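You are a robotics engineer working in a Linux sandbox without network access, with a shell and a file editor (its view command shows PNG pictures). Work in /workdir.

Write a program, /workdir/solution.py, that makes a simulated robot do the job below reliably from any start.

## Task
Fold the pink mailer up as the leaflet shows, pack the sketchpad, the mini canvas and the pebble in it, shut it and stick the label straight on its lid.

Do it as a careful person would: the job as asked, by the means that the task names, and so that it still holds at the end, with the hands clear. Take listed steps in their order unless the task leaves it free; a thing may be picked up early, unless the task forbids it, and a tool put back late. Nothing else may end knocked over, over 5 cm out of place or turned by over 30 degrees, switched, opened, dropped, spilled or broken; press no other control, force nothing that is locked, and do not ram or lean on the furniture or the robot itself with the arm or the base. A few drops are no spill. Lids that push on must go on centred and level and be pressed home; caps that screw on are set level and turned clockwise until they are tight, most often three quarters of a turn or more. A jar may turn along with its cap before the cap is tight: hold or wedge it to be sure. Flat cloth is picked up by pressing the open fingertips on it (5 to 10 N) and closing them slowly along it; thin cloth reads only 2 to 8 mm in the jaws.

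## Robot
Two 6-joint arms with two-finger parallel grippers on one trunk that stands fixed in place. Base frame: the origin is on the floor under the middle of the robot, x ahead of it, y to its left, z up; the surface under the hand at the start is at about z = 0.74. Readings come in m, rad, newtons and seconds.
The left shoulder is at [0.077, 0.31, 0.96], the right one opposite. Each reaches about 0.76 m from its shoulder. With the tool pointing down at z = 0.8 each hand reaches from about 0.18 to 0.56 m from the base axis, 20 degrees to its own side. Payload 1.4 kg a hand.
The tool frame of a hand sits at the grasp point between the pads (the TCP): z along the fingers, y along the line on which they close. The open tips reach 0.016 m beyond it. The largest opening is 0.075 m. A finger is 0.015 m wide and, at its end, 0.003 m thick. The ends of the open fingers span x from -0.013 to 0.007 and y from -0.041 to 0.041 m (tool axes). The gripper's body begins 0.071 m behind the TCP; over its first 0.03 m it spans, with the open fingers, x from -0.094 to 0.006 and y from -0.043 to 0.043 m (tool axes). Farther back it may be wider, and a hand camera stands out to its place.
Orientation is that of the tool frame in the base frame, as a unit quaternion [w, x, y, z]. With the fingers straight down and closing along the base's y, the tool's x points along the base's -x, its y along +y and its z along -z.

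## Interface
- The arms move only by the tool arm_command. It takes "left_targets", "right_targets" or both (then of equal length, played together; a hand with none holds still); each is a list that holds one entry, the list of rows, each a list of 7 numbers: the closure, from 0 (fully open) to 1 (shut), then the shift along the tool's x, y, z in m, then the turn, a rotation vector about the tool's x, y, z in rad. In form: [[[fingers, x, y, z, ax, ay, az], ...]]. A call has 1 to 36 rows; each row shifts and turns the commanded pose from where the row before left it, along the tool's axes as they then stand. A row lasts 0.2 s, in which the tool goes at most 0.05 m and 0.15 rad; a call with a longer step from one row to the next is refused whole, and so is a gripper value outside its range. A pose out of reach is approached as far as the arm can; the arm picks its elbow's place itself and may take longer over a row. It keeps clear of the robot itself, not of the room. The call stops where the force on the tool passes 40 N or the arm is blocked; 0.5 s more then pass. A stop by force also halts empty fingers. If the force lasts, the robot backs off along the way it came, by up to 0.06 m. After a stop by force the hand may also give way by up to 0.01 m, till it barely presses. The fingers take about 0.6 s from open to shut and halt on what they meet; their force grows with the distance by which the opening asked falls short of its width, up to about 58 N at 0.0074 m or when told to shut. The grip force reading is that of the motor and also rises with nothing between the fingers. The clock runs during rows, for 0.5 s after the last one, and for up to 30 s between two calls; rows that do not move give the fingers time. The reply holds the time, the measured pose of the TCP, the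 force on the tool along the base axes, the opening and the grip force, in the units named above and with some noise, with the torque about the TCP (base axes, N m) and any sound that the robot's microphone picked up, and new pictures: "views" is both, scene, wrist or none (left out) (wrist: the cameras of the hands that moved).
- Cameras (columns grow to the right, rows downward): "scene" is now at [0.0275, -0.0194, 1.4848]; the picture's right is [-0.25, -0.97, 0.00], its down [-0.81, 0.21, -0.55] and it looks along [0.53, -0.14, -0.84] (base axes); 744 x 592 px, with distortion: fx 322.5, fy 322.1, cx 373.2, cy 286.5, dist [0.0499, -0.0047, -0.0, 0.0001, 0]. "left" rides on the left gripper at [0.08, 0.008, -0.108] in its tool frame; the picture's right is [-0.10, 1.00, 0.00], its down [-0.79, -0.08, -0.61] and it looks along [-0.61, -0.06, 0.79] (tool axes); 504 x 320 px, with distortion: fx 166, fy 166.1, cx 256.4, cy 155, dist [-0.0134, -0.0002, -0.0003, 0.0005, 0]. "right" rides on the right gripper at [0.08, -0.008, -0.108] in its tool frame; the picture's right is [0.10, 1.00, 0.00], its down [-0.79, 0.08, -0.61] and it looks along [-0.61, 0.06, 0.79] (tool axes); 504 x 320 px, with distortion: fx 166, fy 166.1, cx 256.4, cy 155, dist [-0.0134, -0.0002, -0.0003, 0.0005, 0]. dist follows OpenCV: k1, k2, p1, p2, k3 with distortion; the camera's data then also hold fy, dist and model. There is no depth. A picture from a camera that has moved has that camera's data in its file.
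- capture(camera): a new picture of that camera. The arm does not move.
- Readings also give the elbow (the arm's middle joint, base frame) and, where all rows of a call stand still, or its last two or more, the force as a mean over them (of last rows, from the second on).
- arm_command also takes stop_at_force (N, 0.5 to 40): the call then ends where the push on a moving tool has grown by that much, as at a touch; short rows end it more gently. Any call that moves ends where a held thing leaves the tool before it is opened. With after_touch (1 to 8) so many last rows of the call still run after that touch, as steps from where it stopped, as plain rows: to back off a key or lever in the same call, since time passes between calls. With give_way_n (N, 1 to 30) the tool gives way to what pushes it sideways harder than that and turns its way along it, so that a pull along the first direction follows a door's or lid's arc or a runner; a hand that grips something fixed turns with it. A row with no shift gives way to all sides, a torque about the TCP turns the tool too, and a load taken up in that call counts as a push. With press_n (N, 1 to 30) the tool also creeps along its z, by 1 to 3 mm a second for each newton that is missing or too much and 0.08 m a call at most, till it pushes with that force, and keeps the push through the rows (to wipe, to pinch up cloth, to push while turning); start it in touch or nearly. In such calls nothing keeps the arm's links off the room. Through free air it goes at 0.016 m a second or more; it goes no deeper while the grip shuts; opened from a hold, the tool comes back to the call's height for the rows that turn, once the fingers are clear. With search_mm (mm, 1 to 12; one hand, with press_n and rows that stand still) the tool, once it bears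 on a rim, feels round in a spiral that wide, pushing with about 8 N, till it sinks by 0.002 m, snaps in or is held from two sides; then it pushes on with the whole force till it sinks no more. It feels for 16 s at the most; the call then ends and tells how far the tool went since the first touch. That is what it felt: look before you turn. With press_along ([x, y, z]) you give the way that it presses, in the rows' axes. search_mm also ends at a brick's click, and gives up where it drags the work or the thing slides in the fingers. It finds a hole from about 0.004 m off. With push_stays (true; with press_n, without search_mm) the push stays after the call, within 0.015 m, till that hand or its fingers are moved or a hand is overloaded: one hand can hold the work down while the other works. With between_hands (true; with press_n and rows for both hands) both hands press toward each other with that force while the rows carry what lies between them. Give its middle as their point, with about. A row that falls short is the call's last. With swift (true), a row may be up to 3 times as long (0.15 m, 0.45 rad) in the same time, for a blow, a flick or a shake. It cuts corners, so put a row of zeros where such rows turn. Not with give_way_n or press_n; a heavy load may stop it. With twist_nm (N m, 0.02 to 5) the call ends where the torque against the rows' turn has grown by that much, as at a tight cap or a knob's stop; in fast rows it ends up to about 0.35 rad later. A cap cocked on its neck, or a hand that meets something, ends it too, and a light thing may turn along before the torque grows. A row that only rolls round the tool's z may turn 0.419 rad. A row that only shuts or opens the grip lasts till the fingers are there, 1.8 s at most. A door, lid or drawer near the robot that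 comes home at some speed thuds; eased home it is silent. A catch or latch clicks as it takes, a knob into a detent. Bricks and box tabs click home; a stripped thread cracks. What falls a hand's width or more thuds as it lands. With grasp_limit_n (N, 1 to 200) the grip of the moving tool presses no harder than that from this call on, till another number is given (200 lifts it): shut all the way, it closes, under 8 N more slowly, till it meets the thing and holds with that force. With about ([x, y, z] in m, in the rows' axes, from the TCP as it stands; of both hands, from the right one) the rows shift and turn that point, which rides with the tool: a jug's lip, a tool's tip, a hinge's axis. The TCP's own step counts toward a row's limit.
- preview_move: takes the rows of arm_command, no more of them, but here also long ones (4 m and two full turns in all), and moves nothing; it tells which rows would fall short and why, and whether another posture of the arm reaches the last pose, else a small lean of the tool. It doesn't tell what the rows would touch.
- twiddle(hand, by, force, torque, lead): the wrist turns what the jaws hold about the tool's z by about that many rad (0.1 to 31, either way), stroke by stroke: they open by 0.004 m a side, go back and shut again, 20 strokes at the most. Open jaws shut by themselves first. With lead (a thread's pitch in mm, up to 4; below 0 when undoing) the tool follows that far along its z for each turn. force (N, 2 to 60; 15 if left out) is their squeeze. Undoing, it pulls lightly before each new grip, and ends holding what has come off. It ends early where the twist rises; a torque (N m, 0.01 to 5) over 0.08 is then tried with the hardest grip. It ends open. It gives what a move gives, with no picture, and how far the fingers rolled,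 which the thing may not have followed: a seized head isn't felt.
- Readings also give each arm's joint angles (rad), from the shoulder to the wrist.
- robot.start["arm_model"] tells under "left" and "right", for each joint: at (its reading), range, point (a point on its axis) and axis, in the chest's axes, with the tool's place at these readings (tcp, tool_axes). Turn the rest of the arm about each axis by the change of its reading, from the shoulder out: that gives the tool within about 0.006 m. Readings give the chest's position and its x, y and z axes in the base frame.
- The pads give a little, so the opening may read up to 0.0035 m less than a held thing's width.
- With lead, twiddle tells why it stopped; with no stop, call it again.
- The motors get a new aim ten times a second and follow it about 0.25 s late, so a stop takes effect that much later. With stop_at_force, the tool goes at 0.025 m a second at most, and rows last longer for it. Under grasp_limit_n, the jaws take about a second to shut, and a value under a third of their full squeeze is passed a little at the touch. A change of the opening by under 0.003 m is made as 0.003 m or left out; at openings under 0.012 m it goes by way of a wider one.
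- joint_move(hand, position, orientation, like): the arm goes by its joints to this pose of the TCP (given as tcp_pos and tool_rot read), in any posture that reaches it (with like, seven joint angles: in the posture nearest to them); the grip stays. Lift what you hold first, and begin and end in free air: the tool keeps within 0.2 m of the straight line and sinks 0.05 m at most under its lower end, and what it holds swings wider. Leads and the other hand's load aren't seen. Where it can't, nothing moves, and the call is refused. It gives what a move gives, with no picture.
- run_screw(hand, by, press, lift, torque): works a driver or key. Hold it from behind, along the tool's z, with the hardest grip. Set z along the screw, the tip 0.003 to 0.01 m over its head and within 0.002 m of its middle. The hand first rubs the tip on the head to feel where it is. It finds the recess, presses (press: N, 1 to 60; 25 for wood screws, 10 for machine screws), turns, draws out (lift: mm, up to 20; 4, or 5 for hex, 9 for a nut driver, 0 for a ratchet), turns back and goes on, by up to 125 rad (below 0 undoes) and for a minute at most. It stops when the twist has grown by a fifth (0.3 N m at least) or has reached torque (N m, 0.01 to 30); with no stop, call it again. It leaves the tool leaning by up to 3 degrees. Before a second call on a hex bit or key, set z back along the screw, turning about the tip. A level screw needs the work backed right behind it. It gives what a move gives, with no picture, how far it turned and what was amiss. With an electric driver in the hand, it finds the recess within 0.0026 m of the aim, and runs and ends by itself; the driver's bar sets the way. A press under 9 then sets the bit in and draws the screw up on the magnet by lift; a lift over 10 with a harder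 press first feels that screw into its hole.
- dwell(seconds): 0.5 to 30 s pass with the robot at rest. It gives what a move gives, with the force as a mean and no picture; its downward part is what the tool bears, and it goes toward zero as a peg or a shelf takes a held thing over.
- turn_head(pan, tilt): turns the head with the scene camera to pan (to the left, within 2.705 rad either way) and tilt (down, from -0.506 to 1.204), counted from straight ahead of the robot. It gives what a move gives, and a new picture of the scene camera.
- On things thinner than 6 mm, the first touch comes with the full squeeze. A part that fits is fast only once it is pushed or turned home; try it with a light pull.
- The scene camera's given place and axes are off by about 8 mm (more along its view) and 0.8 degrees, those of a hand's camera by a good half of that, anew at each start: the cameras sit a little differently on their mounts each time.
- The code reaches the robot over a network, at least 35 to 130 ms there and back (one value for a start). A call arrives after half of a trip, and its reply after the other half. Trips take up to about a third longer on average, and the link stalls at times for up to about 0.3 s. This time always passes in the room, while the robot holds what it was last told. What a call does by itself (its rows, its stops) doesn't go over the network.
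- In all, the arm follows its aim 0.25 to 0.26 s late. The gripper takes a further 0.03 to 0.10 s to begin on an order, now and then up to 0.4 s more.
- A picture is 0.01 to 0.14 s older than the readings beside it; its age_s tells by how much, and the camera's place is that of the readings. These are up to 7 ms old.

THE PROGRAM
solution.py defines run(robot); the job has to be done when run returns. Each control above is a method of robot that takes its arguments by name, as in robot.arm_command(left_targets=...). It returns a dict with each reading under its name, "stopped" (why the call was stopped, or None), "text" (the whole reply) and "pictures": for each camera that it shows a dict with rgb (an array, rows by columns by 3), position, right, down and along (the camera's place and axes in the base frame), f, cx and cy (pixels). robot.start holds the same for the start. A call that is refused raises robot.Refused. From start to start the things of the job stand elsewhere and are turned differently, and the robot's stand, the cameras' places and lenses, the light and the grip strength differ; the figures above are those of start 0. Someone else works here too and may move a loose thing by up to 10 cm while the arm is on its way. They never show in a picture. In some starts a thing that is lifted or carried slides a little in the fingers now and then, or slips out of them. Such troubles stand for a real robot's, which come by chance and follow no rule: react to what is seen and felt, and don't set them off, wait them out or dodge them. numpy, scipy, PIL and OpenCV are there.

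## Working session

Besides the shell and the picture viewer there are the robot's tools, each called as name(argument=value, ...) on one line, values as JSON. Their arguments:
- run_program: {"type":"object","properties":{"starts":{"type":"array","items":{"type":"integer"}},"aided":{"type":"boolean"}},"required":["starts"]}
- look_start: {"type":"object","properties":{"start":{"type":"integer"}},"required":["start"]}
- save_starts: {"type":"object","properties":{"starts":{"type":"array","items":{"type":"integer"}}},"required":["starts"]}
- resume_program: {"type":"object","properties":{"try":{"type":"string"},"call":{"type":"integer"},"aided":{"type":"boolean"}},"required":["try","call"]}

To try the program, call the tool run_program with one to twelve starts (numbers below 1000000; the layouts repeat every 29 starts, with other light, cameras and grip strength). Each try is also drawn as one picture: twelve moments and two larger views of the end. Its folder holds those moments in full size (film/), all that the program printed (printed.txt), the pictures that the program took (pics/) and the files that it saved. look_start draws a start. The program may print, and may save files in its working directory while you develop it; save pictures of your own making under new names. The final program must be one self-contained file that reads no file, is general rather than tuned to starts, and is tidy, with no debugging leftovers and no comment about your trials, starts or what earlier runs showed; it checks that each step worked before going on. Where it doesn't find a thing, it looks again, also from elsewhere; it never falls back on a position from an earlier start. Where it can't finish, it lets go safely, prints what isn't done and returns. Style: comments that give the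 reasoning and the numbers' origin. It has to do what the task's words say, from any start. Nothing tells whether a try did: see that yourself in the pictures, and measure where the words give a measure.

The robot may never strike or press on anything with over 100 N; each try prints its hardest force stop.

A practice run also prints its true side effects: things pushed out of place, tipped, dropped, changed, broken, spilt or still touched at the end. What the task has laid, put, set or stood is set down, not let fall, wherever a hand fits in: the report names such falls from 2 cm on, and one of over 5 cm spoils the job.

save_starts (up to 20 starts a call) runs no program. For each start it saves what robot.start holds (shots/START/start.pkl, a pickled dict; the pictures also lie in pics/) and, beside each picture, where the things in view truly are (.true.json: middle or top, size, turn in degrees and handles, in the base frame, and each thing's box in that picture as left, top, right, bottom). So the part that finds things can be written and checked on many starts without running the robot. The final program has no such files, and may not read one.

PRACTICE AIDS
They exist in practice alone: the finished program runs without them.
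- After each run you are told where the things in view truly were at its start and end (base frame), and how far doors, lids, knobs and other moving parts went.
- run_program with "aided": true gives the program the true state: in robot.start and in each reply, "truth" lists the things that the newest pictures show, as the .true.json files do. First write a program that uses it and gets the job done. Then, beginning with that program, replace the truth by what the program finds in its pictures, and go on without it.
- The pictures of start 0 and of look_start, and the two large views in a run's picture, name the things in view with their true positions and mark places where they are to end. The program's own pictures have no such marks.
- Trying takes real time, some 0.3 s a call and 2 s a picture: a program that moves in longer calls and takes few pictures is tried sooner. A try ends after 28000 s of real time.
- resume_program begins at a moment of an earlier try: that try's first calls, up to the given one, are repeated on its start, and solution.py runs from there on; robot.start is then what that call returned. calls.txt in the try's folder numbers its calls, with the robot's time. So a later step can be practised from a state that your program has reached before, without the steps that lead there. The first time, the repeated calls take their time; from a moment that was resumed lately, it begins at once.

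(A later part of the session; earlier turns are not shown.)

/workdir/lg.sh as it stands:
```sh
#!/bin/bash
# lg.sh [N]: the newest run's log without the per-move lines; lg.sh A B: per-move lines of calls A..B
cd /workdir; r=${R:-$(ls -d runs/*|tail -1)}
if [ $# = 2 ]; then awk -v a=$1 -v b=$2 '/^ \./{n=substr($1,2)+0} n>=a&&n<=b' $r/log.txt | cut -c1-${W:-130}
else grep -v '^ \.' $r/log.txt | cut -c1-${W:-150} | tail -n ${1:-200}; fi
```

```bash
cd /workdir && for s in 0 3 6 10 11 12 15; do echo "--- $s"; grep -v '^ \.' runs/079_start$s/log.txt | grep -v '^look\|^>\|^find\|^== creasing the blank' | grep '^==\|: ' | cut -c1-110 | sed 's/ | call / /; s/ real [0-9]*//' | head -22; done
```

```text
--- 0
== looking round 0 t 0 [450 -150 -90]
== raising the left flap 80 t 198 [413 -203 -79]
== creasing the left flap 94 t 231 [405 -242 -84]
== raising the front wall 112 t 267 [402 -162 -90]
== locking the left side 139 t 314 [404 -172 -71]
locking the left side: the mailer is not as it was thought to be
== looking round 221 t 494 [411 -157 -131]
== locking the left side 230 t 515 [411 -157 -128]
locking the left side: the mailer is not as it was thought to be
== looking round 261 t 590 [390 -150 -138]
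== locking the left side 270 t 612 [397 -163 -135]
locking the left side: the mailer is not as it was thought to be
== looking round 283 t 652 [397 -164 -135]
== locking the left side 292 t 675 [396 -161 -134]
locking the left side: the mailer is not as it was thought to be
== looking round 305 t 715 [396 -162 -134]
== locking the left side 314 t 737 [394 -159 -134]
locking the left side: the mailer is not as it was thought to be
== looking round 327 t 779 [394 -160 -134]
== locking the left side 336 t 802 [374 -190 -128]
not done: stuck at locking the left side
--- 3
== looking round 0 t 0 [450 -150 -90]
== raising the left flap 80 t 198 [352 -201 -93]
== creasing the left flap 94 t 234 [360 -238 -129]
== raising the front wall 104 t 253 [359 -240 -129]
== locking the left side 126 t 296 [363 -229 -53]
locking the left side: the left side has not clicked
== looking round 216 t 488 [407 -172 -137]
== locking the left side 225 t 508 [410 -167 -137]
locking the left side: the mailer is not as it was thought to be
== looking round 256 t 586 [392 -171 -138]
== locking the left side 265 t 607 [398 -182 -136]
locking the left side: the mailer is not as it was thought to be
== looking round 278 t 654 [397 -186 -136]
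== locking the left side 287 t 678 [383 -201 -130]
locking the left side: the mailer is not as it was thought to be
== looking round 300 t 721 [391 -243 -95]
== looking round 303 t 733 [391 -243 -95]
== looking round 305 t 736 [391 -243 -95]
== looking round 306 t 736 [391 -243 -95]
== looking round 307 t 737 [391 -243 -95]
== looking round 308 t 738 [391 -243 -95]
== looking round 309 t 739 [391 -243 -95]
--- 6
== looking round 0 t 0 [450 -150 -90]
== raising the left flap 119 t 282 [467 -284 -70]
== creasing the left flap 133 t 317 [425 -194 -75]
== raising the front wall 143 t 340 [425 -198 -76]
== locking the left side 169 t 386 [465 -148 -126]
locking the left side: the mailer is not as it was thought to be
== looking round 236 t 534 [400 -206 -119]
== locking the left side 246 t 555 [403 -205 -119]
locking the left side: the ear is not in the jaws
== looking round 267 t 613 [402 -126 -131]
== locking the left side 276 t 635 [434 -121 -144]
locking the left side: the ear is not in the jaws
== looking round 297 t 698 [404 -150 -131]
== locking the left side 306 t 719 [414 -153 -135]
locking the left side: the mailer is not as it was thought to be
== looking round 326 t 776 [405 -120 -131]
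== locking the left side 335 t 798 [407 -121 -131]
locking the left side: the ear is not in the jaws
== looking round 356 t 864 [382 -181 -112]
== locking the left side 365 t 886 [393 -146 -118]
not done: stuck at locking the left side
--- 10
== looking round 0 t 0 [450 -150 -90]
== raising the left flap 99 t 251 [394 -215 -88]
== creasing the left flap 106 t 274 [399 -216 -88]
== raising the front wall 124 t 311 [399 -186 -90]
== locking the left side 146 t 352 [388 -231 -62]
locking the left side: no room to roll side: the other arm
== looking round 222 t 526 [385 -233 -123]
== locking the left side 232 t 546 [392 -227 -122]
locking the left side: the ear is not in the jaws
== looking round 253 t 610 [400 -159 -114]
== locking the left side 262 t 632 [405 -152 -116]
locking the left side: the ear is not in the jaws
== looking round 283 t 700 [384 -210 -124]
== locking the left side 292 t 722 [396 -204 -129]
locking the left side: the ear is not in the jaws
== looking round 306 t 780 [394 -208 -129]
== locking the left side 315 t 803 [398 -205 -130]
locking the left side: the ear is not in the jaws
== looking round 336 t 875 [386 -212 -124]
== locking the left side 345 t 898 [386 -210 -124]
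not done: stuck at locking the left side
--- 11
== looking round 0 t 0 [450 -150 -90]
== raising the left flap 115 t 283 [415 -216 -87]
== creasing the left flap 122 t 307 [417 -219 -87]
== raising the front wall 140 t 344 [425 -157 -89]
== locking the left side 172 t 398 [441 -136 -106]
locking the left side: the finger has slipped off the front ear
== looking round 209 t 481 [393 -128 -124]
== locking the left side 218 t 501 [417 -147 -108]
locking the left side: the finger has slipped off the front ear
== looking round 245 t 575 [393 -123 -109]
== locking the left side 254 t 596 [414 -129 -101]
locking the left side: the mailer is not as it was thought to be
== looking round 314 t 727 [392 -129 -105]
== locking the left side 324 t 752 [388 -117 -97]
locking the left side: the mailer is not as it was thought to be
== looking round 349 t 820 [400 -124 -112]
== locking the left side 358 t 841 [420 -175 -110]
locking the left side: the mailer is not as it was thought to be
== looking round 360 t 858 [420 -175 -110]
== locking the left side 367 t 870 [420 -175 -110]
not done: stuck at locking the left side
--- 12
== looking round 0 t 0 [450 -150 -90]
== raising the left flap 99 t 253 [395 -215 -86]
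== creasing the left flap 106 t 276 [399 -217 -86]
== raising the front wall 124 t 313 [400 -167 -89]
== locking the left side 146 t 356 [364 -172 -53]
locking the left side: no room to roll side: out of reach
== looking round 217 t 517 [401 -142 -131]
== locking the left side 227 t 538 [402 -140 -130]
locking the left side: the ear is not in the jaws
== looking round 249 t 592 [420 -125 -130]
== locking the left side 259 t 616 [424 -131 -133]
locking the left side: the mailer is not as it was thought to be
== looking round 279 t 676 [381 -124 -139]
== locking the left side 288 t 699 [379 -125 -139]
locking the left side: the mailer is not as it was thought to be
== looking round 301 t 738 [381 -302 -102]
== locking the left side 311 t 761 [460 -368 -86]
locking the left side: the mailer is not as it was thought to be
== looking round 313 t 769 [460 -368 -86]
== locking the left side 320 t 782 [460 -364 -86]
not done: stuck at locking the left side
--- 15
== looking round 0 t 0 [450 -150 -90]
creasing the blank: stopped in row 11 (right hand): the arm was blocked (hand on something outside); the comma
== looking round 17 t 45 [405 -390 -48]
== raising the left flap 103 t 264 [429 -312 -125]
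== creasing the left flap 118 t 308 [363 -303 -120]
== raising the front wall 136 t 349 [399 -306 -89]
== locking the left side 158 t 389 [383 -321 -61]
locking the left side: out of reach
== looking round 207 t 502 [364 -257 -148]
== locking the left side 216 t 524 [366 -271 -146]
locking the left side: stopped in row 3 (left hand): the held thing left the tool; the commanded pose is now t
== looking round 284 t 672 [439 -251 -115]
== locking the left side 294 t 694 [445 -251 -114]
locking the left side: the ear is not in the jaws
== looking round 316 t 757 [389 -242 -123]
== locking the left side 325 t 781 [484 -104 -122]
locking the left side: the ear is not in the jaws
== looking round 353 t 853 [394 -242 -133]
== locking the left side 362 t 876 [397 -242 -134]
locking the left side: the mailer is not as it was thought to be
== looking round 369 t 894 [384 -240 -121]
== locking the left side 376 t 905 [385 -239 -122]
```

```bash
cd /workdir && cat src/fold.py
```

```text
# ------------------------------------------------------------------------------------------- creasing the flat blank
#
# Every crease springs back, so each flap is first bent well past the angle at which it is needed. Flat card offers
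# nothing to grip: a hand stands astride the crease, one fingertip pressing the panel beside it and the other on the
# table beyond the flap, closes till it holds the flap by its edge, and rolls over the first fingertip.

EAR_LENGTH, INNER_LENGTH = .0557, .062


def astride(G, s, X, Y, pitch):
    """Makes waypoints for a hand astride the crease at (s X, Y): the inner fingertip u beyond it, the hand leaning inwards.

    The push acts at the inner fingertip, or with share 0 between the two.
    """
    def W(u, lean, gap, up=0, force=0, share=1, **pace):
        # A leaning finger touches with a corner, which lifts the middle of its end.
        Z = CARD + .003 * sin(max(lean, 0)) + .008 * abs(sin(pitch)) * cos(lean) + up
        w = way(G.box.frame, [s * (X + u), Y, Z], FRONT, (-s * lean, pitch), (-s, 0, 0), gap, push=downward(force), **pace)
        across = np.array([0, (share - 1) * w.at[1], 0])
        w.tip, w.at = w.tip @ pose(p=across), w.at + across
        return w

    G.need(G.desk.margin(apply(G.box.frame, [s * (X + .07), Y, 0])), .008, .025, "the table's edge")
    return W


def unhand(G, arm, W, lean):
    G.move(arm, W(-.004, lean - 5, OPEN, force=10), W(-.004, 15, OPEN, force=4), W(-.009, 0, OPEN, .008))


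def first_stroke(G, arm, W, size, lean):
    """Lifts a flat flap. The jaws close by position, since friction at the pressed tips would stall a light grip."""
    u = (size - OPEN) / 2 - .001
    G.move(arm, W(u, -4, OPEN, .015), W(u, -4, OPEN, speed=.04), W(u, -4, OPEN, force=16, share=0),
           W(-.004, -4, size + .004, force=18, share=.4, grip=size - .001, speed=.03, wait=2), squeeze=HARD)
    G.move(arm, W(-.003, -3, size + .002, force=20, grip=0, wait=2), squeeze=10)
    held = size if G.rehearsing else arm.opening
    G.move(arm, W(-.003, 8, held, force=20, grip=0, turn=.25), W(-.003, lean, held - .004, force=15, grip=0, turn=.5))
    unhand(G, arm, W, lean)


def lift_flap(G, arm, s, pitch):
    """Bends an inner side wall up a little, so that a finger can get under the side flap later."""
    # Between ears that stand, the gripper's body only fits if the fingers are near the front.
    W = astride(G, s, .1631, -.035 * (max(G.box.angle[ear(t, s)] for t in WALL) > 30), pitch)
    G.jump(arm, W(-.007, 0, OPEN, .075, wait=1))
    look(G, arm, loose={('inner', s): 3})
    G.box.expect({('inner', s): 6}, {('inner', s): 18})
    first_stroke(G, arm, W, INNER_LENGTH, 47)
    G.move(arm, W(-.009, 0, OPEN, .075, wait=1))
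    check(G, arm, .006)


def raise_ear(G, arm, s, t, pitch):
    """Strokes an ear up till it slides between the pads, and then presses it down on its wall.

    Only that leaves it upright. An ear that leans out would come down on the side flap and press its set out.
    """
    name, W = ear(t, s), astride(G, s, .09, t * .085, pitch)

    def over(angle, force, share):
        # The inner fingertip stays on the wall beyond the ear's end, while the outer one pushes the ear 40 mm up.
        u, Z = polar(.04, angle) + polar(.002, angle - 90) + (.059, -CARD / 2)
        return W(-.059, math.degrees(math.atan2(Z, u)), math.hypot(u, Z), force=force, share=share, speed=.08, turn=.45)

    G.jump(arm, W(-.009, 0, OPEN, .075, wait=1))
    look(G, arm, loose={name: 5})
    start = G.box.angle[name]
    G.box.expect({name: 8}, {name: 88}, {name: 70}, {name: 45}, {name: 25})
    if start < 10:
        first_stroke(G, arm, W, EAR_LENGTH, 58)
    elif start < 62:
        G.move(arm, W(-.009, 0, OPEN, .012))
    for stroke in range(0 if start >= 62 else 1 if G.rehearsing else 4):
        G.move(arm, W(-.009, 0, OPEN, speed=.04), W(-.009, 0, OPEN, force=20),
               W(-.009, 0, .008 if stroke else .056, force=20, grip=0, speed=.03, wait=3), squeeze=9)
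        held = .045 if G.rehearsing else arm.opening
        G.move(arm, W(-.009, 0, held, force=20, grip=0), W(-.006 if held > .02 else -.01, 58, max(CARD, held - .006), force=16, grip=0, turn=.55))
        by_its_faces = arm.opening < .01
        unhand(G, arm, W, 58)
        if by_its_faces:
            break
    G.move(arm, W(-.045, 0, OPEN, .012), W(-.059, 8, OPEN, .008), W(-.059, 8, OPEN, speed=.04), W(-.059, 14, OPEN, force=12),
           *[over(angle, 14 + 5 * u, .5 * u) for u, angle in zip(np.linspace(0, 1, 6), np.linspace(92, 170, 6))], squeeze=HARD)
    G.say('flat', arm)  #dev
    G.move(arm, over(150, 12, .2), over(120, 10, 0), W(-.059, 22, OPEN, force=6), W(-.059, 12, OPEN), W(-.048, 0, OPEN, .02),
           W(-.045, 0, OPEN, .075, wait=1))
    check(G, arm, .008)


def flat_jobs(box):
    """What is left to do on the flat blank: (step, its arguments after the arm), the side flaps first."""
    if max(box.angle['front'], box.angle['back']) > 12:
        return []
    flaps = [(lift_flap, (s,)) for s in (1, -1) if box.angle['inner', s] < 11 and not hooked(box, s)]
    return flaps + [(raise_ear, (s, t)) for s in (1, -1) for t in (1, -1) if box.angle[ear(t, s)] < 79]


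def flat_job(G, step, where):
    G.do(step, [(arm, *where, pitch) for arm in G.arms[::-1] for pitch in PITCHES])


def crease_blank(G):
    """Does one of these jobs: where the blank lies, if there is room for it, or else after moving the blank."""
    jobs = flat_jobs(G.box)
    for job in jobs:
        if G.ease_of(flat_job, *job, floor=.6):
            return flat_job(G, *job)
    if max(G.box.angle[ear(t, s)] for t in WALL for s in WALL) > 55:
        return arrange(G, (.41, -.22, -90), lambda G: flat_job(G, *jobs[0]))
    G.do(flat_job, [job for job in jobs if job[0] is raise_ear])


# ------------------------------------------------------------------------------------------------------ the side flaps

def creased(box, s):
    return box.angle['top', s] + box.angle['inner', s] > 42


def hooked(box, s):
    return box.angle['outer', s] > 32 or creased(box, s)


def on_outer(outer, r=.0632, off=0):
    """The point r up an outer wall that is raised by so many degrees, and off it outwards, in the terms of at_side."""
    return [0, CARD / 2] + r * np.array([-cos(outer), sin(outer)]) - off * np.array([sin(outer), cos(outer)])


def hold_base(G, arm, X, Y, lean):
    """Presses the base on the table, after bringing it down if the blank has rocked back onto its lid."""
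    def W(up, base=0, **pace):
        return way(G.box.frame @ pose(rot([-math.radians(base), 0, 0]), [0, .059, 0]), [X, Y - .059, .004 + up], FRONT, lean, gap=0, **pace)

    base = G.box.angle['base']
    G.jump(arm, W(.09, base))
    G.move(arm, *[W(.012, a, speed=.1, turn=.4) for a in np.linspace(base, 0, 1 + round(abs(base) / 12))], W(0, speed=.04),
           W(0, push=downward(16)))
    G.box.bend({'base': 0})
    arm.let_go = lambda: G.move(arm, W(.005), W(.09))


def hook_flap(G, arm, s, pitch):
    """Gets a finger under the side flap's lifted edge and swings the flap up past upright; it then rests at 44 degrees."""
    def W(u, Z, lean, **pace):
        return way(G.box.frame, [s * (.0931 + u), 0, Z + .008 * abs(sin(pitch))], FRONT, (s * lean, pitch), (s, 0, 0), .035, **pace)

    G.jump(arm, W(.15, .075, 40, wait=1))
    look(G, arm, loose={('inner', s): 4, ('outer', s): 3})
    G.box.expect({('outer', s): 7, ('inner', s): 4}, {('outer', s): 43}, {('outer', s): 22})
    arc = [W(*polar(.108, a) + (0, CARD / 2), 40 - a / 8, push=(-2 * s * sin(a), 0, 2 * cos(a)), speed=.1) for a in range(12, 109, 12)]
    G.move(arm, W(.15, .015, 40), W(.145, .008, 40, speed=.05), W(.11, .008, 40, speed=.06), *arc,
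           W(.02, .115, 25, speed=.1), W(.06, .13, 30), W(.11, .14, 35, wait=1))
    check(G, arm)


def crease_top(G, arm, s, pitch, lean):
    """Breaks the crease at the top of an outer wall. It is the stiffer of the two there and would stay straight in the roll.

    The jaws slide down over the inner wall and grip right up to that crease, so that a turn of the hand bends it alone.
    """
    W = at_side(G.box, s, -.03, pitch)

    def V(outer, slope, gap, out=0, force=0, **pace):
        middle, across = on_outer(outer) + out * np.array([-cos(slope), sin(slope)]), polar(gap / 2, 90 - slope)
        return W(middle + across, middle - across, force, share=.5, **pace)

    outer = G.box.angle['outer', s]
    G.jump(arm, V(outer, outer + 12, .045, .09, wait=1))
    look(G, arm, loose={('outer', s): 4, ('inner', s): 4})
    outer = G.box.angle['outer', s]
    G.box.expect({('outer', s): 8, ('top', s): 6, ('inner', s): 6}, {('outer', s): 20, ('top', s): 48, ('inner', s): 16},
                 {('outer', s): 10, ('top', s): 5, ('inner', s): 30})
    G.move(arm, V(outer, outer + 10, .045, .04), V(outer, outer + 8, .036, .012, speed=.08, wait=1))
    G.move(arm, G.trimmed(arm, V(outer, outer + 6, .036, -.001, speed=.04)))
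    G.clasp(arm, 0, 30)
    G.move(arm, *[V(outer + u * (12 - outer), outer + 6 + u * (84 + lean - outer), CARD, -.001 * (1 - u), 5 * u, grip=0, turn=.5)
                  for u in (.25, .5, .75, 1)])
    G.say('bend', arm)  #dev
    G.move(arm, V(24, 108, CARD, force=3, grip=0), V(24, 92, CARD, grip=0, turn=.5), V(24, 92, .035), V(24, 80, .04, .1, wait=1),
           squeeze=HARD)
    check(G, arm, .008)


def hook_left(G):
    G.do(hold_base, [(G.right, X, 0, (lean, pitch)) for X, lean in ((.04, 15), (.065, 30)) for pitch in PITCHES[:4]])
    G.do(hook_flap, [(G.left, -1, pitch) for pitch in PITCHES])
    G.release(G.right)


def crease_side(G, s, arms):
    G.do(crease_top, [(arm, s, pitch, lean) for arm in arms for lean in (32, 26) for pitch in (-8, -15, -22, -30)])


# ------------------------------------------------------------------------------------------- the front and back walls

def raise_wall(G, arm, s, t, first, last, keep):
    """Bends a wall up by its ear in strokes, in each of which the hand's pitch goes from first to last.

    With keep, the hand stays on the ear with the wall upright; else the wall is left resting at about 35 degrees.
    """
    box, name, W = G.box, WALL[t], functools.partial(on_ear, G.box, s, t)
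    loose = {name: 6, ear(t, s): 6}

    def V(angle, *height_and_jaws, **pace):
        return W(angle, first - t * (angle - start), *height_and_jaws, **pace)

    G.jump(arm, W(box.angle[name], -5, .06, True, wait=1))
    look(G, arm, loose=loose)
    G.move(arm, W(box.angle[name], first / 2, .035, True))
    for stroke in range(5):
        start = box.angle[name]
        bend = min(98, start + abs(last - first))
        # The card lags the hand by some 4 degrees, and the lid's weight takes 4 from where the back wall rests.
        rest = max(start, rest_after(bend - 4) - 4 * (t > 0))
        box.expect(loose, {name: rest})
        G.move(arm, V(start, 0, True, speed=.08), V(start, wait=1))
        confirm_grip(G, arm, 'the ear')
        final = keep and bend > 88
        if final:
            # The other hand has kept the blank from rocking between the strokes, and has to be gone before this one.
            G.release(G.other(arm))
            G.park(G.other(arm))
        G.move(arm, *[V(a, push=downward(6), turn=.5) for a in np.linspace(start, bend, 5)[1:]])
        G.say('stroke', arm)  #dev
        if final:
            G.need(bend, 85, 96, 'the strokes are too short')
            box.bend({name: bend - 6})
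            arm.let_go = lambda: G.move(arm, V(bend - 4), V(bend - 4, 0, True), V(bend - 4, .05, True), W(90, -25, .1, True))
            return
        G.move(arm, *[V(a, push=downward(3)) for a in np.linspace(bend, rest + 2, 3)[1:]], V(rest), V(rest, 0, True))
        box.bend({name: rest})
        if not keep and (rest > 33 or stroke == 3):
            G.need(rest, 22, 33, 'the strokes are too short')
            G.move(arm, V(rest, .03, True), W(rest, -5, .06, True, wait=1))
            return check(G, arm, .006)
        sight(G, arm, loose=loose)
    raise Trouble('the back wall does not come upright')


def hold_ear(G, arm, s, pitch):
    """Takes the upright back wall over by its other ear."""
    def W(wall, *height_and_jaws, **pace):
        return on_ear(G.box, s, 1, wall, pitch + 90 - wall, *height_and_jaws, **pace)

    G.jump(arm, W(90, .07, True, wait=1))
    # An ear that leans out may have pressed the side flap down.
    look(G, arm, loose={'front': 3, 'back': 4, ear(1, s): 5, ('outer', s): 5, 'lid': 3}, guesses=[{}, {('outer', s): 5}])
    wall = G.box.angle['back']
    G.move(arm, W(wall, .03, True), W(wall, 0, True, speed=.08), W(wall, wait=1))
    confirm_grip(G, arm, 'the ear')
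    G.move(arm, W(93, push=downward(10)))
    G.box.bend({'back': 89})
    arm.let_go = lambda: G.move(arm, W(91), W(91, 0, True), W(91, .09, True))


def capture(G, arm, s, tilt):
    """Holds both walls upright with one hand, its fingertips on the top edges of the two ears of one side.

    One fingertip presses on the front ear's edge towards the wall's crease, so that it doesn't slip, and drags the front
    wall up; then the other one lands on the back ear.
    """
    box = G.box

    def edge(t, wall):
        out = .024 * cos(box.angle[ear(t, s)]) * np.interp(wall, (70, 92), (1, .4))
        return np.r_[s * (.0905 + out), on_wall(t, wall, .024, .061)]

    def W(a, b, wall=92, **pace):
        # The hand leans away from the other one at first, but not at the end, where its wrist would ride up on the lid.
        return pair(box.frame, a, b, (s, 0, 0), (s * np.interp(wall, (45, 80), (12, tilt)), 0), **pace)

    def V(wall, off=0, force=0, up=0, **pace):
        # The fingertip is 21 degrees ahead of the wall, as seen from the crease.
        radial, onward = np.r_[0, polar(1, 159 - wall)], np.r_[0, polar(1, 69 - wall)]
        p = edge(-1, wall) + off * radial + up * UP
        return W(p, p + np.r_[0, polar(gap, 6)], wall, push=.08 * max(0, wall - start) * onward - force * radial, **pace)

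    gap, start = length(edge(1, 92) - edge(-1, 92)), box.angle['front']
    G.jump(arm, V(start, .012, up=.03, wait=1))
    look(G, arm, loose={'front': 4, 'back': 3, ear(-1, s): 4, ear(1, s): 4})
    start = box.angle['front']
    G.move(arm, V(start, .012), V(start, speed=.04), V(start, force=4, speed=.03), V(start + 15, force=7, speed=.05),
           *[V(wall, force=8, speed=.06) for wall in np.linspace(start + 15, 92, 4)[1:]])
    G.say('one', arm)  #dev
    # A finger that has missed the edge sinks by as much as it was to push, or is held back by the wall.
    if not G.rehearsing and (arm.lag[2] < -.006 or length(arm.lag) > .014) and not FAKE:
        raise Trouble('the finger has slipped off the front ear')
    a, b = edge(-1, 92), edge(1, 92)
    G.move(arm, W(a, b, share=.2, push=(0, 2, -14), turn=.3), W(a, b, share=.5, push=downward(20), grip=gap - .005))
    box.bend({'front': 90, 'back': 90})
    box.expect({})
    arm.let_go = lambda: withdraw(G, arm, OPEN, .08)


def roll_side(G, arm, s, pitch, lean, low_lean):
    """Raises an outer wall, rolls the inner one over the ears, and pushes it down till its tabs click into the base."""
    box, W = G.box, at_side(G.box, s, -.015, pitch)
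    flap = ('outer', s), ('top', s), ('inner', s)

    def inner_tip(p, gap, lean, *push, **pace):
        return W(p, p - polar(gap, lean), *push, **pace)

    def outer_tip(q, gap, lean, *push, **pace):
        return W(q + polar(gap, lean), q, *push, **pace)

    def under(outer, off=0, force=0, **pace):
        # While the wall is flatter than the fingers, their side lifts its upper edge; later their tips push on its face.
        tilt = np.interp(outer, (30, 100), (low_lean, 25))
        normal, reach = min(tilt, 90 - outer), np.interp(outer, (40, 80), (low_lean / 1800, .014))
        inwards, Z = on_outer(outer) + polar(reach, normal - 90) - polar(np.interp(outer, (40, 60), (.008, .004)) + off, normal)
        return inner_tip((inwards, max(Z, .006)), .001, tilt, force, outer - 90, grip=0, **pace)

    def across(Z, gap, force=0, lean=0, inwards=.0034, **pace):
        return outer_tip((inwards, Z) - polar(gap / 2, lean), gap, lean, force, share=.5, **pace)

    def on_ridge(Z, force=0, **pace):
        return across(Z, .003, force, 0 if s in box.locked else 6, .0075, **pace)

    def level():
        return .016 if G.rehearsing else apply(arm.tcp, TIP)[2] - TABLE

    def hear_click():
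        if 'click' in G.heard and s not in box.locked:
            box.locked = (*box.locked, s)
            box.bend({**dict.fromkeys((*flap, ear(-1, s), ear(1, s)), 90), 'front': 88, 'back': 88, 'lid': 0})
            box.expect({'front': 3, 'back': 3, 'lid': 3})
            G.release(G.other(arm))
            G.park(G.other(arm))

    G.heard = ''
    G.jump(arm, inner_tip((-.08, .085), .04, lean - 6, wait=1))
    # The wrist of a hand that holds the walls up may bend the lid back a little.
    look(G, arm, .004, {'front': 4, 'back': 4, 'lid': 5, flap[0]: 6, flap[1]: 4, flap[2]: 6},
         [{**guess, 'lid': lid} for guess in box.guesses for lid in ((0,) if box.locked else (0, -14))])
    if min(box.angle['front'], box.angle['back']) < 76:
        raise Trouble('the walls have fallen back')
    box.expect(dict.fromkeys(flap, 8), *[dict(zip(flap, angles)) for angles in ((49, 55, 58), (49, 56, 34), (90, 73, 106), (45, 50, 15))])
    start = box.angle[flap[0]]
    if start < 38:
        # The shut fingers lift the outer wall from below and bend it past upright, so that it comes to rest half up.
        G.move(arm, inner_tip((-.078, .045), .001, low_lean), under(start, .014, speed=.08), under(start, .004, speed=.04),
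               *[under(outer, force=3, speed=.08) for outer in np.linspace(start, 102, 6)[1:]],
               under(70), under(45, .002), inner_tip((-.06, .05), .001, low_lean))
    if rolled(box.angle, s):
        G.move(arm, across(.095, .034, lean=10), across(.05, .034), across(.018, .034, speed=.08, wait=1))
    else:
        # One finger pushes the outer wall up and the other one the inner wall over; the hand turns upright and goes down.
        G.move(arm, inner_tip((-.043, .075), .044, lean - 2, wait=1), *[
            outer_tip(on_outer(outer, r, off), gap, tilt, *push, speed=.08) for outer, r, off, gap, tilt, *push in (
                (50, .056, .006, .044, lean - 2, 2, 20), (70, .052, .002, .044, 38, 4, 10), (90, .05, .0015, .038, 35, 5, 20),
                (90, .044, .002, .036, 14, 4, 60), (90, .03, .002, .036, 0, 5, 90))],
               outer_tip((-.002, .018), .034, 0, 5, speed=.06, wait=2))
    # The tabs rub over the base on their way to the slots. They only get there if the jaws shut low down and don't push.
    Z = level()
    G.move(arm, outer_tip((-.002, Z), .034, 0))
    if Z < .045:
        G.move(arm, across(Z - .002, SIDE_WALL, grip=0, wait=3), squeeze=HARD)
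    G.say('shut', arm)  #dev
    upright = G.rehearsing or .005 < arm.opening < .0115 or FAKE
    for squeeze in (10, 6):
        if upright and 'click' not in G.heard:
            # Jaws that are eased slide down, and their friction takes the inner wall along.
            Z = level()
            G.move(arm, across(Z, SIDE_WALL, grip=0), across(Z - .005, SIDE_WALL, 20, grip=0, wait=2), squeeze=squeeze)
    Z = level()
    G.move(arm, across(Z, SIDE_WALL, grip=arm.grip), across(Z, .022, wait=1))
    hear_click()
    G.move(arm, across(max(Z, .045), .022), across(.083, .022, lean=10), squeeze=HARD)
    if upright:
        # The tabs catch with the wall's top still 7 degrees short of level, and 20 N on it take them the rest of the way.
        G.move(arm, on_ridge(.078, wait=1))
        G.move(arm, G.trimmed(arm, on_ridge(.069, speed=.04)), on_ridge(.067, 20, wait=2), on_ridge(.07), on_ridge(.09))
        G.heard += 'click' * (G.rehearsing or FAKE)
        hear_click()
    G.move(arm, outer_tip((-.025, .115), .04, 10, share=.5, wait=1))
    if sight(G, arm, .006, box.loose, box.guesses):
        box.expect({})


ROLL_LEANS = (44, 44), (36, 36), (36, 16)   # the last is for where the feeder stands close beside the flap


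def raise_front(G):
    G.do(raise_wall, [(G.right, 1, -1, first, last, False) for first, last in ((-35, 25), (-30, 25), (-25, 25), (-20, 25), (-25, 18))])


def roll_left(G):
    G.do(roll_side, [(G.left, -1, pitch, *leans) for leans in ROLL_LEANS for pitch in (-25, -19, -31)])


def lock_left(G):
    """The walls only stay up once a side is locked, so the right hand keeps them up while the left one rolls its side."""
    left, right = G.arms
    G.do(hold_base, [(left, -.015, -.025, (-12, pitch)) for pitch in (-27, -33)])
    G.do(raise_wall, [(right, 1, 1, first, last, True) for first, last in ((25, -42), (25, -34), (18, -42), (32, -28))])
    G.do(hold_ear, [(left, -1, pitch) for pitch in (-33, -38, -43, -27)])
    G.do(capture, [(right, 1, tilt) for tilt in (3, 6)])
    for wider in (.003, -.003, .003, 0):
        roll_left(G)
        if G.box.locked:
            return
        # Walls that lean in by 2 degrees may catch the inner wall on their top edges.
        G.move(right, Way(right.aim.tip, right.aim.at, right.aim.grip + wider, right.aim.push))
    raise Trouble('the left side has not clicked')


def lock_right(G):
    if not hooked(G.box, 1):
        G.do(hook_flap, [(G.right, 1, pitch) for pitch in (-16, -8, -24, 0)])
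    if hooked(G.box, 1) and not creased(G.box, 1):
        crease_side(G, 1, [G.right])
    if creased(G.box, 1):
        G.do(roll_side, [(G.right, 1, pitch, *leans) for leans in ROLL_LEANS for pitch in (-22, -30, -15)])
```

```bash
cd /workdir && for s in 0 3 6 10 12; do echo "--- $s"; grep -v '^ \.' runs/079_start$s/log.txt | awk '/== locking the left side/{n++} n==1' | awk '/^> capture/{c=1} c' | awk '/== looking round/{exit} 1' | cut -c1-135; done
```

```text
--- 0
> capture R 1 3 ease 0.74 the mailer 
look169 r  187/33 dm[-2 3 0] d[4 -0 -2] h[0 2 0]0.3 front=36(36) back=89(92) Rfe=87(88) Rbe=85
one Lbe=91 dm[4 -4 2] 
> roll_side L -1 -31 36 16 ease 0.75 the other arm 
look175 l  241/63 dm[-2 -1 -1] d[2 -5 1] h[-1 -1 -2]0.2 front=93(92) back=82 lid=-4 Lo=25(25) Lt=48(50) Li=14(14)
shut Lbe=90 Li=112 Lo=90 Lt=68 dm[2 1 1] 
look188 l  227/43 dm[-1 -3 -0] d[1 -1 0] h[1 -2 2]0.3 Lo=48(50) Lt=52(51) Li=55(56)
> roll_side L -1 -31 44 44 ease 0.71 the other arm 
look191 l  188/64 dm[-2 -3 -0] d[-1 0 0] h[-0 -0 0]0.1 front=91(92) back=79 lid=-2 Lo=50(50) Lt=52(51) Li=54(56)
shut Lbe=90 Li=122 Lo=90 Lt=57 dm[2 2 0] 
look203 l  213/44 dm[-1 -3 -0] d[1 1 -0] h[0 -0 0]0.0 Lo=49(50) Lt=53(51) Li=57(58)
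> roll_side L -1 -31 44 44 ease 0.75 the other arm 
look206 l  190/61 dm[-3 -3 -1] d[-2 -1 -0] h[-0 0 -0]0.0 front=92(92) back=79 lid=-1 Lo=50(50) Lt=52(51) Li=55(58)
shut Lbe=90 Li=123 Lo=90 Lt=56 Rfe=92 dm[3 3 -0] 
look218 l  222/34 dm[-0 -2 -1] d[2 1 -0] h[0 -0 0]0.1 Lo=49(50) Lt=52(48) Li=57(63)
> roll_side L -1 -31 44 44 ease 0.79 the other arm 
look221 l BAD 60/84 dm[-0 -2 -1] d[-1 -1 0] h[-0 0 0]0.0 front=92(79) back=79 lid=-1 Lo=49(48) Lt=52(45) Li=57(62)
locking the left side: the mailer is not as it was thought to be
--- 3
> capture R 1 6 ease 0.82 the other arm 
look161 r  193/34 dm[1 5 -0] d[2 -5 5] h[-0 1 1]0.5 front=38(39) back=90(91) Rfe=87(87) Rbe=87
one Lo=10 Lt=52 Rfe=92 dm[1 -7 1] 
> roll_side L -1 -31 44 44 ease 0.31 other things 
look167 l  214/71 dm[2 -2 -0] d[2 -5 3] h[-1 -1 -2]0.3 front=93(92) back=86 lid=-15 Lo=18(17) Lt=48(52) Li=16(12)
shut Lbe=90 Li=124 Lo=90 Lt=55 dm[-2 1 -1] 
look180 l  270/25 dm[2 -2 0] d[-1 1 0] h[1 -1 2]0.2 Lo=48(49) Lt=54(49) Li=60(66)
> roll_side L -1 -25 44 44 ease 0.39 the other arm 
look183 l  235/54 dm[-4 -6 -1] d[-5 -3 -1] h[0 -1 -1]0.4 front=92(90) back=80 lid=-5 Lo=50(49) Lt=53(49) Li=59(66)
shut Li=70 Lo=84 Lt=44 dm[4 5 -0] 
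look190 l  274/35 dm[-1 -2 0] d[3 3 -0] h[0 -0 1]0.1 Lo=48(50) Lt=53(47) Li=60(66)
> roll_side L -1 -31 44 44 ease 0.41 the other arm 
look193 l  205/68 dm[-2 -6 0] d[-1 -4 -0] h[-1 -1 0]0.2 front=93(92) back=78 lid=-1 Lo=51(50) Lt=52(47) Li=59(66)
shut Li=66 Lo=89 Lt=44 Rfe=94 dm[4 -0 -3] 
look200 l  264/48 dm[0 -4 -0] d[4 -4 -4] h[0 -0 -0]0.1 Lo=49(50) Lt=52(48) Li=58(63) Rfe=87(94)
> roll_side L -1 -31 44 44 ease 0.26 the other arm 
look203 l  224/34 dm[-1 -6 -0] d[-2 -2 -0] h[0 0 -0]0.1 front=92(90) back=78 lid=-1 Lo=51(50) Lt=51(48) Li=57(63)
shut Lbe=90 Li=122 Lo=90 Lt=57 Rfe=96 dm[1 2 -2] 
look215 l  287/31 dm[0 -3 -0] d[1 -0 -2] h[-0 0 -0]0.1 Lo=49(50) Lt=53(48) Li=62(67) Rfe=87(96)
locking the left side: the left side has not clicked
--- 6
> capture R 1 3 ease 0.30 the mailer 
look199 r  189/36 dm[2 2 -1] d[1 3 2] h[1 0 0]0.4 front=42 back=88(92) Rfe=86(87) Rbe=85
one Li=11 Lt=53 dm[-1 -2 2] 
> roll_side L -1 -31 36 16 ease 0.17 the other arm 
look205 l  207/64 dm[-4 1 -1] d[-5 -1 2] h[-1 -0 -1]0.3 front=93(92) back=86 lid=-16 Lo=19(16) Lt=47(53) Li=15(11)
shut Li=125 Lo=90 Lt=53 dm[4 -1 2] 
look219 l  273/63 dm[0 -2 -0] d[3 -1 2] h[1 0 1]0.6 Lo=88(88) Lt=77(60) Li=110(69)
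> roll_side L -1 -31 44 44 ease 0.01 the other arm 
look223 l  212/37 dm[-3 -4 -1] d[-4 -2 -0] h[-0 -3 0]0.1 front=91(92) back=84 lid=-15 Lo=85(85) Lt=78(48) Li=112
shut Lo=90 Lt=32 Rfe=82 dm[2 8 3] 
look232 l  182/46 dm[-1 -5 -0] d[0 3 6] h[0 -0 0]0.2 Lo=48(50) Lt=50(44) Li=55(60) Rfe=86(77)
> roll_side L -1 -31 44 44 ease 0.01 the other arm 
look236 l BAD 97/61 dm[-1 -5 -0] d[-2 -0 -0] h[-0 -1 -0]0.1 front=92(92) back=84 lid=-15 Lo=48(50) Lt=50(44) Li=55(60) Rfe=86(77)
locking the left side: the mailer is not as it was thought to be
--- 10
> capture R 1 3 ease 0.21 the other arm 
look181 r  209/29 dm[1 1 -0] d[0 -5 6] h[-1 0 -0]0.5 front=39(40) back=87(90) Rfe=84(85) Rbe=87
one Lbe=81 Li=14 Lt=55 Rfe=91 dm[1 -5 3] 
> roll_side L -1 -31 36 16 ease -0.01 the other arm SLACK
look187 l  224/70 dm[-2 -2 1] d[-1 -7 4] h[-1 -1 -1]0.3 front=93(92) back=87 lid=-14 Lo=19(18) Lt=49(55) Li=16(14) Rfe=84(92)
shut Li=122 Lo=90 Lt=58 Rfe=93 dm[2 2 -1] 
look200 l  197/62 dm[-2 -2 0] d[0 1 -0] h[1 -0 1]0.8 Lo=84(87) Lt=77(62) Li=110(67) Rfe=84(93)
> roll_side L -1 -31 44 44 ease -0.26 the other arm SLACK
look203 l  182/84 dm[-5 -7 0] d[-3 -5 -0] h[0 -5 1]0.8 front=92(92) back=80 lid=-5 Lo=84(50) Lt=77(47) Li=112(62) Rfe=84(93)
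shut Li=62 Lo=43 Lt=56 Rfe=94 dm[5 7 -0] 
look210 l  230/45 dm[-5 -6 -0] d[-0 1 -0] h[0 -0 0]0.2 Lo=43(44) Lt=55(53) Li=59(62) Rfe=84(94)
> roll_side L -1 -31 44 44 ease -0.28 the other arm SLACK
look213 l  201/26 dm[-5 -6 -0] d[-0 -1 -0] h[-0 -1 -0]0.1 front=93(92) back=78 lid=-2 Lo=42(44) Lt=55(53) Li=60(62) Rfe=84(94)
shut Lbe=116 Li=67 Lo=85 Lt=37 Rfe=92 front=85 dm[7 0 -1] 
look221 l  173/66 dm[-5 -7 -0] d[2 -6 -1] h[0 -0 0]0.2 front=93(86) Lo=50(51) Lt=50(43) Li=55(61) Rfe=84(93)
locking the left side: no room to roll side: the other arm
--- 12
> capture R 1 6 ease 0.71 the other arm 
look181 r  224/39 dm[1 5 -0] d[-3 -7 6] h[-1 -0 0]0.7 front=39(40) back=88(90) Rfe=87(87) Rbe=86
one Lo=21 dm[1 -6 2] 
> roll_side L -1 -25 36 36 ease 0.60 other things 
look187 l  251/49 dm[1 -1 0] d[2 -6 2] h[1 1 -1]0.6 front=92(92) back=87 lid=-15 Lo=31(29) Lt=45(42) Li=13(15)
shut Li=125 Lo=90 Lt=54 dm[-1 -0 -0] 
look200 l  275/35 dm[1 -1 1] d[-1 1 1] h[2 1 5]0.6 Lo=49(51) Lt=51(38) Li=57(70)
> roll_side L -1 -31 44 44 ease 0.42 the other arm 
look203 l  201/61 dm[-1 -5 1] d[-2 -4 -0] h[-2 -4 -2]0.8 front=92(91) back=79 lid=-4 Lo=51(50) Lt=50(38) Li=56(70)
shut Li=126 Lo=90 front=84 dm[4 1 -1] 
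look216 l  297/35 dm[-0 -5 0] d[4 -1 0] h[-0 -0 -1]0.3 Lo=49(51) Lt=53(42) Li=59(70)
locking the left side: no room to roll side: out of reach
```

```bash
cd /workdir && for d in runs/079_start{1,2,4,17,19} runs/074*; do echo "--- $d"; grep -v '^ \.' $d/log.txt | awk '/== locking the left side/{n++} n>=1' | awk '/^> capture/{c=1} c' | awk '/== packing/{exit} 1' | grep '^> roll_side\|^shut\|^one\|^==\|: ' | cut -c1-100 | sed 's/ | call / /; s/ real [0-9]*//; s/ease.*//' | tr '\n' ';' ; echo; done
```

```text
--- runs/079_start1
one Lo=21 Rfe=92 dm[0 -6 0] ;> roll_side L -1 -31 36 16 ;shut Lbe=90 Li=110 Lo=90 Lt=70 Rfe=93 dm[2 -1 -2] ;== locking the right side 213 t 521 [364 -137 -143];> roll_side R 1 -22 44 44 ;shut Li=100 Lt=81 Ri=109 Ro=90 Rt=71 dm[2 0 1] ;
--- runs/079_start2
one Li=12 Lo=18 Lt=55 Rfe=94 dm[-1 -2 1] ;> roll_side L -1 -31 36 16 ;shut Li=110 Lo=90 Lt=70 Rfe=95 dm[2 -1 -1] ;== locking the right side 193 t 478 [385 -222 -127];> roll_side R 1 -22 44 44 ;shut Ri=111 Ro=90 Rt=69 dm[-0 7 1] ;
--- runs/079_start4
one Li=10 Lt=51 Rfe=94 dm[2 -8 2] ;> roll_side L -1 -19 36 16 ;locking the left side: the mailer is not as it was thought to be;== looking round 209 t 479 [425 -139 -130];== locking the left side 218 t 501 [429 -147 -126];one Li=10 Lt=51 Rfe=90 dm[-0 -1 0] ;> roll_side L -1 -19 36 16 ;shut Lbe=90 Li=112 Lo=90 Lt=69 Rfe=90 dm[3 4 -1] ;== locking the right side 278 t 630 [443 -214 -118];> roll_side R 1 -22 44 44 ;shut Li=100 Lt=81 Rbe=90 Rfe=90 Ri=109 Ro=90 Rt=72 dm[2 6 0] ;
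--- runs/079_start17
one Lbe=83 Li=11 Lo=8 Lt=55 Rfe=93 dm[-1 -2 1] ;> roll_side L -1 -25 36 16 ;shut Li=111 Lo=90 Lt=69 Rfe=94 dm[-1 2 -2] ;> roll_side L -1 -31 44 44 ;shut Li=100 Lt=80 Rfe=93 dm[-0 7 -0] ;== locking the right side 228 t 526 [389 -207 -123];> roll_side R 1 -22 44 44 ;shut Li=97 Lt=84 Rbe=90 Ri=107 Ro=90 Rt=74 dm[1 7 0] ;
--- runs/079_start19
one Li=12 Lt=54 Rbe=90 dm[-2 -1 1] ;> roll_side L -1 -31 36 16 ;shut Lbe=90 Lfe=90 Li=120 Lo=90 Lt=60 Rfe=89 dm[-0 -1 -1] ;> roll_side L -1 -31 44 44 ;shut Lbe=90 Lfe=90 Li=117 Lo=90 Lt=62 Rfe=91 dm[-2 -1 -0] ;> roll_side L -1 -31 44 44 ;shut Lbe=90 Lfe=90 Li=111 Lo=90 Lt=69 Rfe=93 dm[-1 1 -0] ;> roll_side L -1 -31 44 44 ;shut Lbe=90 Lfe=90 Lt=78 Rfe=93 dm[0 1 -0] ;== locking the right side 249 t 592 [375 -186 -135];> roll_side R 1 -22 44 44 ;shut Li=100 Lt=80 Rfe=90 Ri=108 Ro=90 Rt=72 dm[-1 3 0] ;
--- runs/074_start13
one Li=10 Lt=55 Rfe=94 dm[-0 -1 0] ;> roll_side L -1 -31 36 ;shut Li=22 Lo=69 Lt=82 Rfe=94 dm[2 -0 0] ;> roll_side L -1 -31 44 ;locking the left side: stopped in row 4 (right hand): the force on the tool passed its limit at 40 N;== looking round 196 t 474 [386 -216 -131];== locking the left side 206 t 498 [332 -82 -125];locking the left side: the mailer is not as it was thought to be;== looking round 225 t 540 [380 -121 -139];== locking the left side 234 t 561 [418 -189 -153];locking the left side: the mailer is not as it was thought to be;== looking round 246 t 600 [383 -120 -130];
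--- runs/074_start16
one Rfe=93 dm[-1 -3 1] ;> roll_side L -1 -31 36 ;shut Li=110 Lo=90 Lt=70 Rbe=91 Rfe=94 dm[1 -1 -1] ;== locking the right side 202 t 482 [383 -192 -136];> roll_side R 1 -22 44 ;shut Li=96 Lt=84 Ri=112 Ro=90 Rt=68 dm[0 4 1] ;
--- runs/074_start5
one Lbe=92 Li=11 Lt=54 Rfe=92 dm[1 -1 1] ;> roll_side L -1 -31 36 ;shut Li=112 Lo=90 Lt=68 Rfe=92 dm[-1 -2 0] ;== locking the right side 190 t 435 [411 -99 -132];> roll_side R 1 -22 44 ;shut Li=100 Lt=81 Rfe=90 Ri=110 Ro=90 Rt=70 dm[2 1 0] ;
--- runs/074_start7
one Rfe=93 dm[3 -6 1] ;> roll_side L -1 -31 44 ;locking the left side: the mailer is not as it was thought to be;== looking round 169 t 415 [383 -99 -117];== locking the left side 178 t 435 [386 -104 -115];one Lbe=90 Rfe=93 dm[1 -2 1] ;> roll_side L -1 -31 44 ;shut Lbe=90 Li=113 Lo=90 Lt=67 Rfe=95 dm[-0 -3 -1] ;== locking the right side 221 t 551 [408 -98 -112];> roll_side R 1 -22 44 ;shut Li=100 Lt=80 Rfe=90 Ri=108 Ro=90 Rt=72 dm[2 2 1] ;
--- runs/074_start8
one Lbe=91 Li=13 Rfe=95 dm[1 -4 -0] ;> roll_side L -1 -31 36 ;shut Lbe=90 Li=111 Lo=90 Lt=69 Rfe=94 dm[2 1 0] ;== locking the right side 200 t 486 [405 -122 -140];> roll_side R 1 -22 44 ;shut Li=94 Rbe=90 Rfe=90 Ri=111 Ro=90 Rt=69 dm[2 3 1] ;
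--- runs/074_start9
one Rfe=96 dm[1 -1 -0] ;> roll_side L -1 -25 44 ;shut Lbe=90 Li=112 Lo=90 Lt=68 Rbe=91 Rfe=99 dm[1 -3 -2] ;== locking the right side 217 t 543 [403 -216 -129];> roll_side R 1 -22 44 ;shut Li=101 Lt=80 Ri=111 Ro=90 Rt=69 dm[3 2 0] ;
```

```bash
cd /workdir && R=runs/079_start0 ./lg.sh 172 188; echo;  R=runs/079_start12 ./lg.sh 186 200; echo; R=runs/079_start2 ./lg.sh 186 206
```

```text
 .172 r [94 -2 59] e [3 -2 -3] [-1 -0 0] F [2 2 20] g60.6/0 
> roll_side L -1 -31 36 16 ease 0.75 the other arm 
 .173 l [-91 -25 114] e [2 3 2] [0 -0 -0] F [0 0 0] g32.1/0 
 .174 l [-173 -15 86] e [-0 0 1] [-0 -0 0] F [1 -2 0] g40.2/0 
look175 l  241/63 dm[-2 -1 -1] d[2 -5 1] h[-1 -1 -2]0.2 front=93(92) back=82 lid=-4 Lo=25(25) Lt=48(50) Li=14(14)
 .176 l [-153 -17 46] e [-0 -2 -4] [-1 0 -0] F [0 -1 -0] g0.0/40 
 .177 l [-62 -18 17] e [-0 -3 -1] [-1 0 -0] F [-1 1 4] g33.9/1 
 .178 l [-61 -17 18] e [0 -2 1] [-0 -0 0] F [-0 0 2] g33.9/1 
 .179 l [-90 -16 16] e [0 -1 2] [-0 -0 0] F [0 0 2] g8.4/51 
shut Lbe=90 Li=112 Lo=90 Lt=68 dm[2 1 1] 
 .181 l [-89 -18 14] e [1 -3 3] [-1 -0 -0] F [0 -1 17] g9.0/15 
 .182 l [-90 -17 12] e [-0 -2 4] [-0 -0 0] F [1 0 14] g9.3/7 
 .183 l [-88 -14 18] e [1 1 5] [0 -0 -0] F [1 -0 -0] g22.2/0 
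 .184 l [-89 -17 79] e [1 -2 -4] [-1 -0 -0] F [0 2 -1] g22.2/0 
 .185 l [-89 -16 76] e [-4 -1 -2] [-0 -0 0] F [-2 0 2] g2.4/0 
 .186 l [-90 -15 86] e [-4 -0 -4] [-0 0 -0] F [1 1 1] g2.4/0 
 .187 l [-99 -15 116] e [-1 0 -2] [-0 -0 -0] F [1 0 -1] g40.2/0 
look188 l  227/43 dm[-1 -3 -0] d[1 -1 0] h[1 -2 2]0.3 Lo=48(50) Lt=52(51) Li=55(56)

 .186 l [-172 -17 87] e [1 -2 2] [-0 -0 0] F [-0 0 1] g40.2/0 
look187 l  251/49 dm[1 -1 0] d[2 -6 2] h[1 1 -1]0.6 front=92(92) back=87 lid=-15 Lo=31(29) Lt=45(42) Li=13(15)
 .188 l [-158 -17 51] e [-5 -2 1] [0 -0 0] F [2 -2 -0] g0.0/43 
 .189 l [-60 -15 31] e [1 0 13] [0 -0 0] F [-0 -3 9] g33.1/3 
 .190 l [-61 -14 36] e [1 1 5] [0 -0 0] F [1 1 -1] g33.1/3 
 .191 l [-88 -13 33] e [1 2 3] [1 -1 0] F [2 1 1] g8.6/58 
shut Li=125 Lo=90 Lt=54 dm[-1 -0 -0] 
 .193 l [-87 -16 28] e [3 -1 0] [-0 -0 0] F [1 0 15] g9.7/11 
 .194 l [-88 -22 6] e [2 -7 -17] [-1 -0 0] F [1 2 10] g9.0/6 
 .195 l [-89 -17 9] e [1 -2 3] [-0 -0 0] F [-0 -1 2] g22.2/1 
 .196 l [-81 -20 79] e [9 -5 -4] [-1 -1 -1] F [0 3 -1] g22.2/0 
 .197 l [-82 -20 74] e [4 -5 -4] [-1 -1 -0] F [-0 0 2] g12.1/44 
 .198 l [-83 -21 78] e [2 -6 -12] [-2 0 0] F [0 0 -2] g10.9/36 
 .199 l [-99 -15 118] e [-0 0 -1] [-0 -0 0] F [-0 -0 -1] g39.8/0 
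look200 l  275/35 dm[1 -1 1] d[-1 1 1] h[2 1 5]0.6 Lo=49(51) Lt=51(38) Li=57(70)

 .186 l [-89 -15 18] e [1 -0 2] [0 -0 -0] F [-0 -0 -1] g22.4/0 
 .187 r [91 -5 144] e [-1 -2 2] [1 0 0] F [-0 0 -0] g74.5/0 
ROUTE right 187 -10 mm 3
 .188 r [308 42 230] e [0 -0 0] [-0 -0 -0] F [0 -1 -0] g74.5/0 
 .189 l [-92 -15 81] e [-3 -0 -2] [-0 -0 0] F [-0 3 -0] g22.4/0 
 .190 l [-84 -14 79] e [1 1 1] [0 -0 -0] F [-1 -4 1] g2.4/0 
 .191 l [-84 -13 89] e [1 2 -1] [-0 0 -0] F [1 2 -1] g2.4/0 
 .192 l [-100 -16 113] e [-1 -1 -5] [-1 0 0] F [0 2 -0] g39.4/0 
look193 l  285/39 dm[1 -2 -0] d[4 -3 -0] h[0 -0 1]0.2 front=90(90) back=86(86) lid=-1(-1)
== locking the right side | call 193 t 478 real 592 [385 -222 -127]
> hold_there -32 (0.42 -0.15 -90) 
 .194 l [-90 -21 113] e [0 1 3] [1 -0 0] F [-1 -1 0] g44.5/0 
look195 l  265/31 dm[0 -1 -0] d[-0 1 -0] h[-0 0 -0]0.0 lid=-2(-1) Lw=-1(0)
 .196 l [-90 -24 39] e [-1 -2 -1] [-0 0 -0] F [1 -0 1] g8.8/50 
 .197 l [-90 -23 40] e [0 -1 -0] [-0 0 -0] F [1 -0 0] g8.8/50 
 .198 l [-136 -85 39] e [0 2 -1] [0 -0 0] F [1 1 0] g8.8/50 
 .199 l [-91 -24 38] e [0 1 -2] [-0 -0 0] F [1 1 8] g8.8/50 
> hook_flap R 1 -16 
 .200 r [245 1 79] e [2 1 1] [0 -0 -0] F [-1 -1 -0] g35.0/0 
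look201 r  356/62 dm[2 -1 -1] d[1 -0 -1] h[1 -3 1]0.2 Ro=1 Ri=18(20)
 .202 r [205 2 142] e [2 2 -0] [0 -0 -0] F [-1 -1 -0] g35.0/0 
look203 r  237/42 dm[2 -3 -1] d[2 -2 0] h[-0 -0 -0]0.1 Ro=40 Ri=18(21)
> crease_top R 1 -15 32 
 .204 r [196 -31 113] e [0 -1 -1] [-0 -0 -0] F [0 0 -1] g44.9/0 
look205 r  308/64 dm[3 -3 -1] d[0 -0 -0] h[-0 0 -0]0.1 Ro=41 Ri=22(21)
 .206 r [148 -32 52] e [-1 -2 -1] [-0 -0 0] F [0 0 0] g36.0/0 
```

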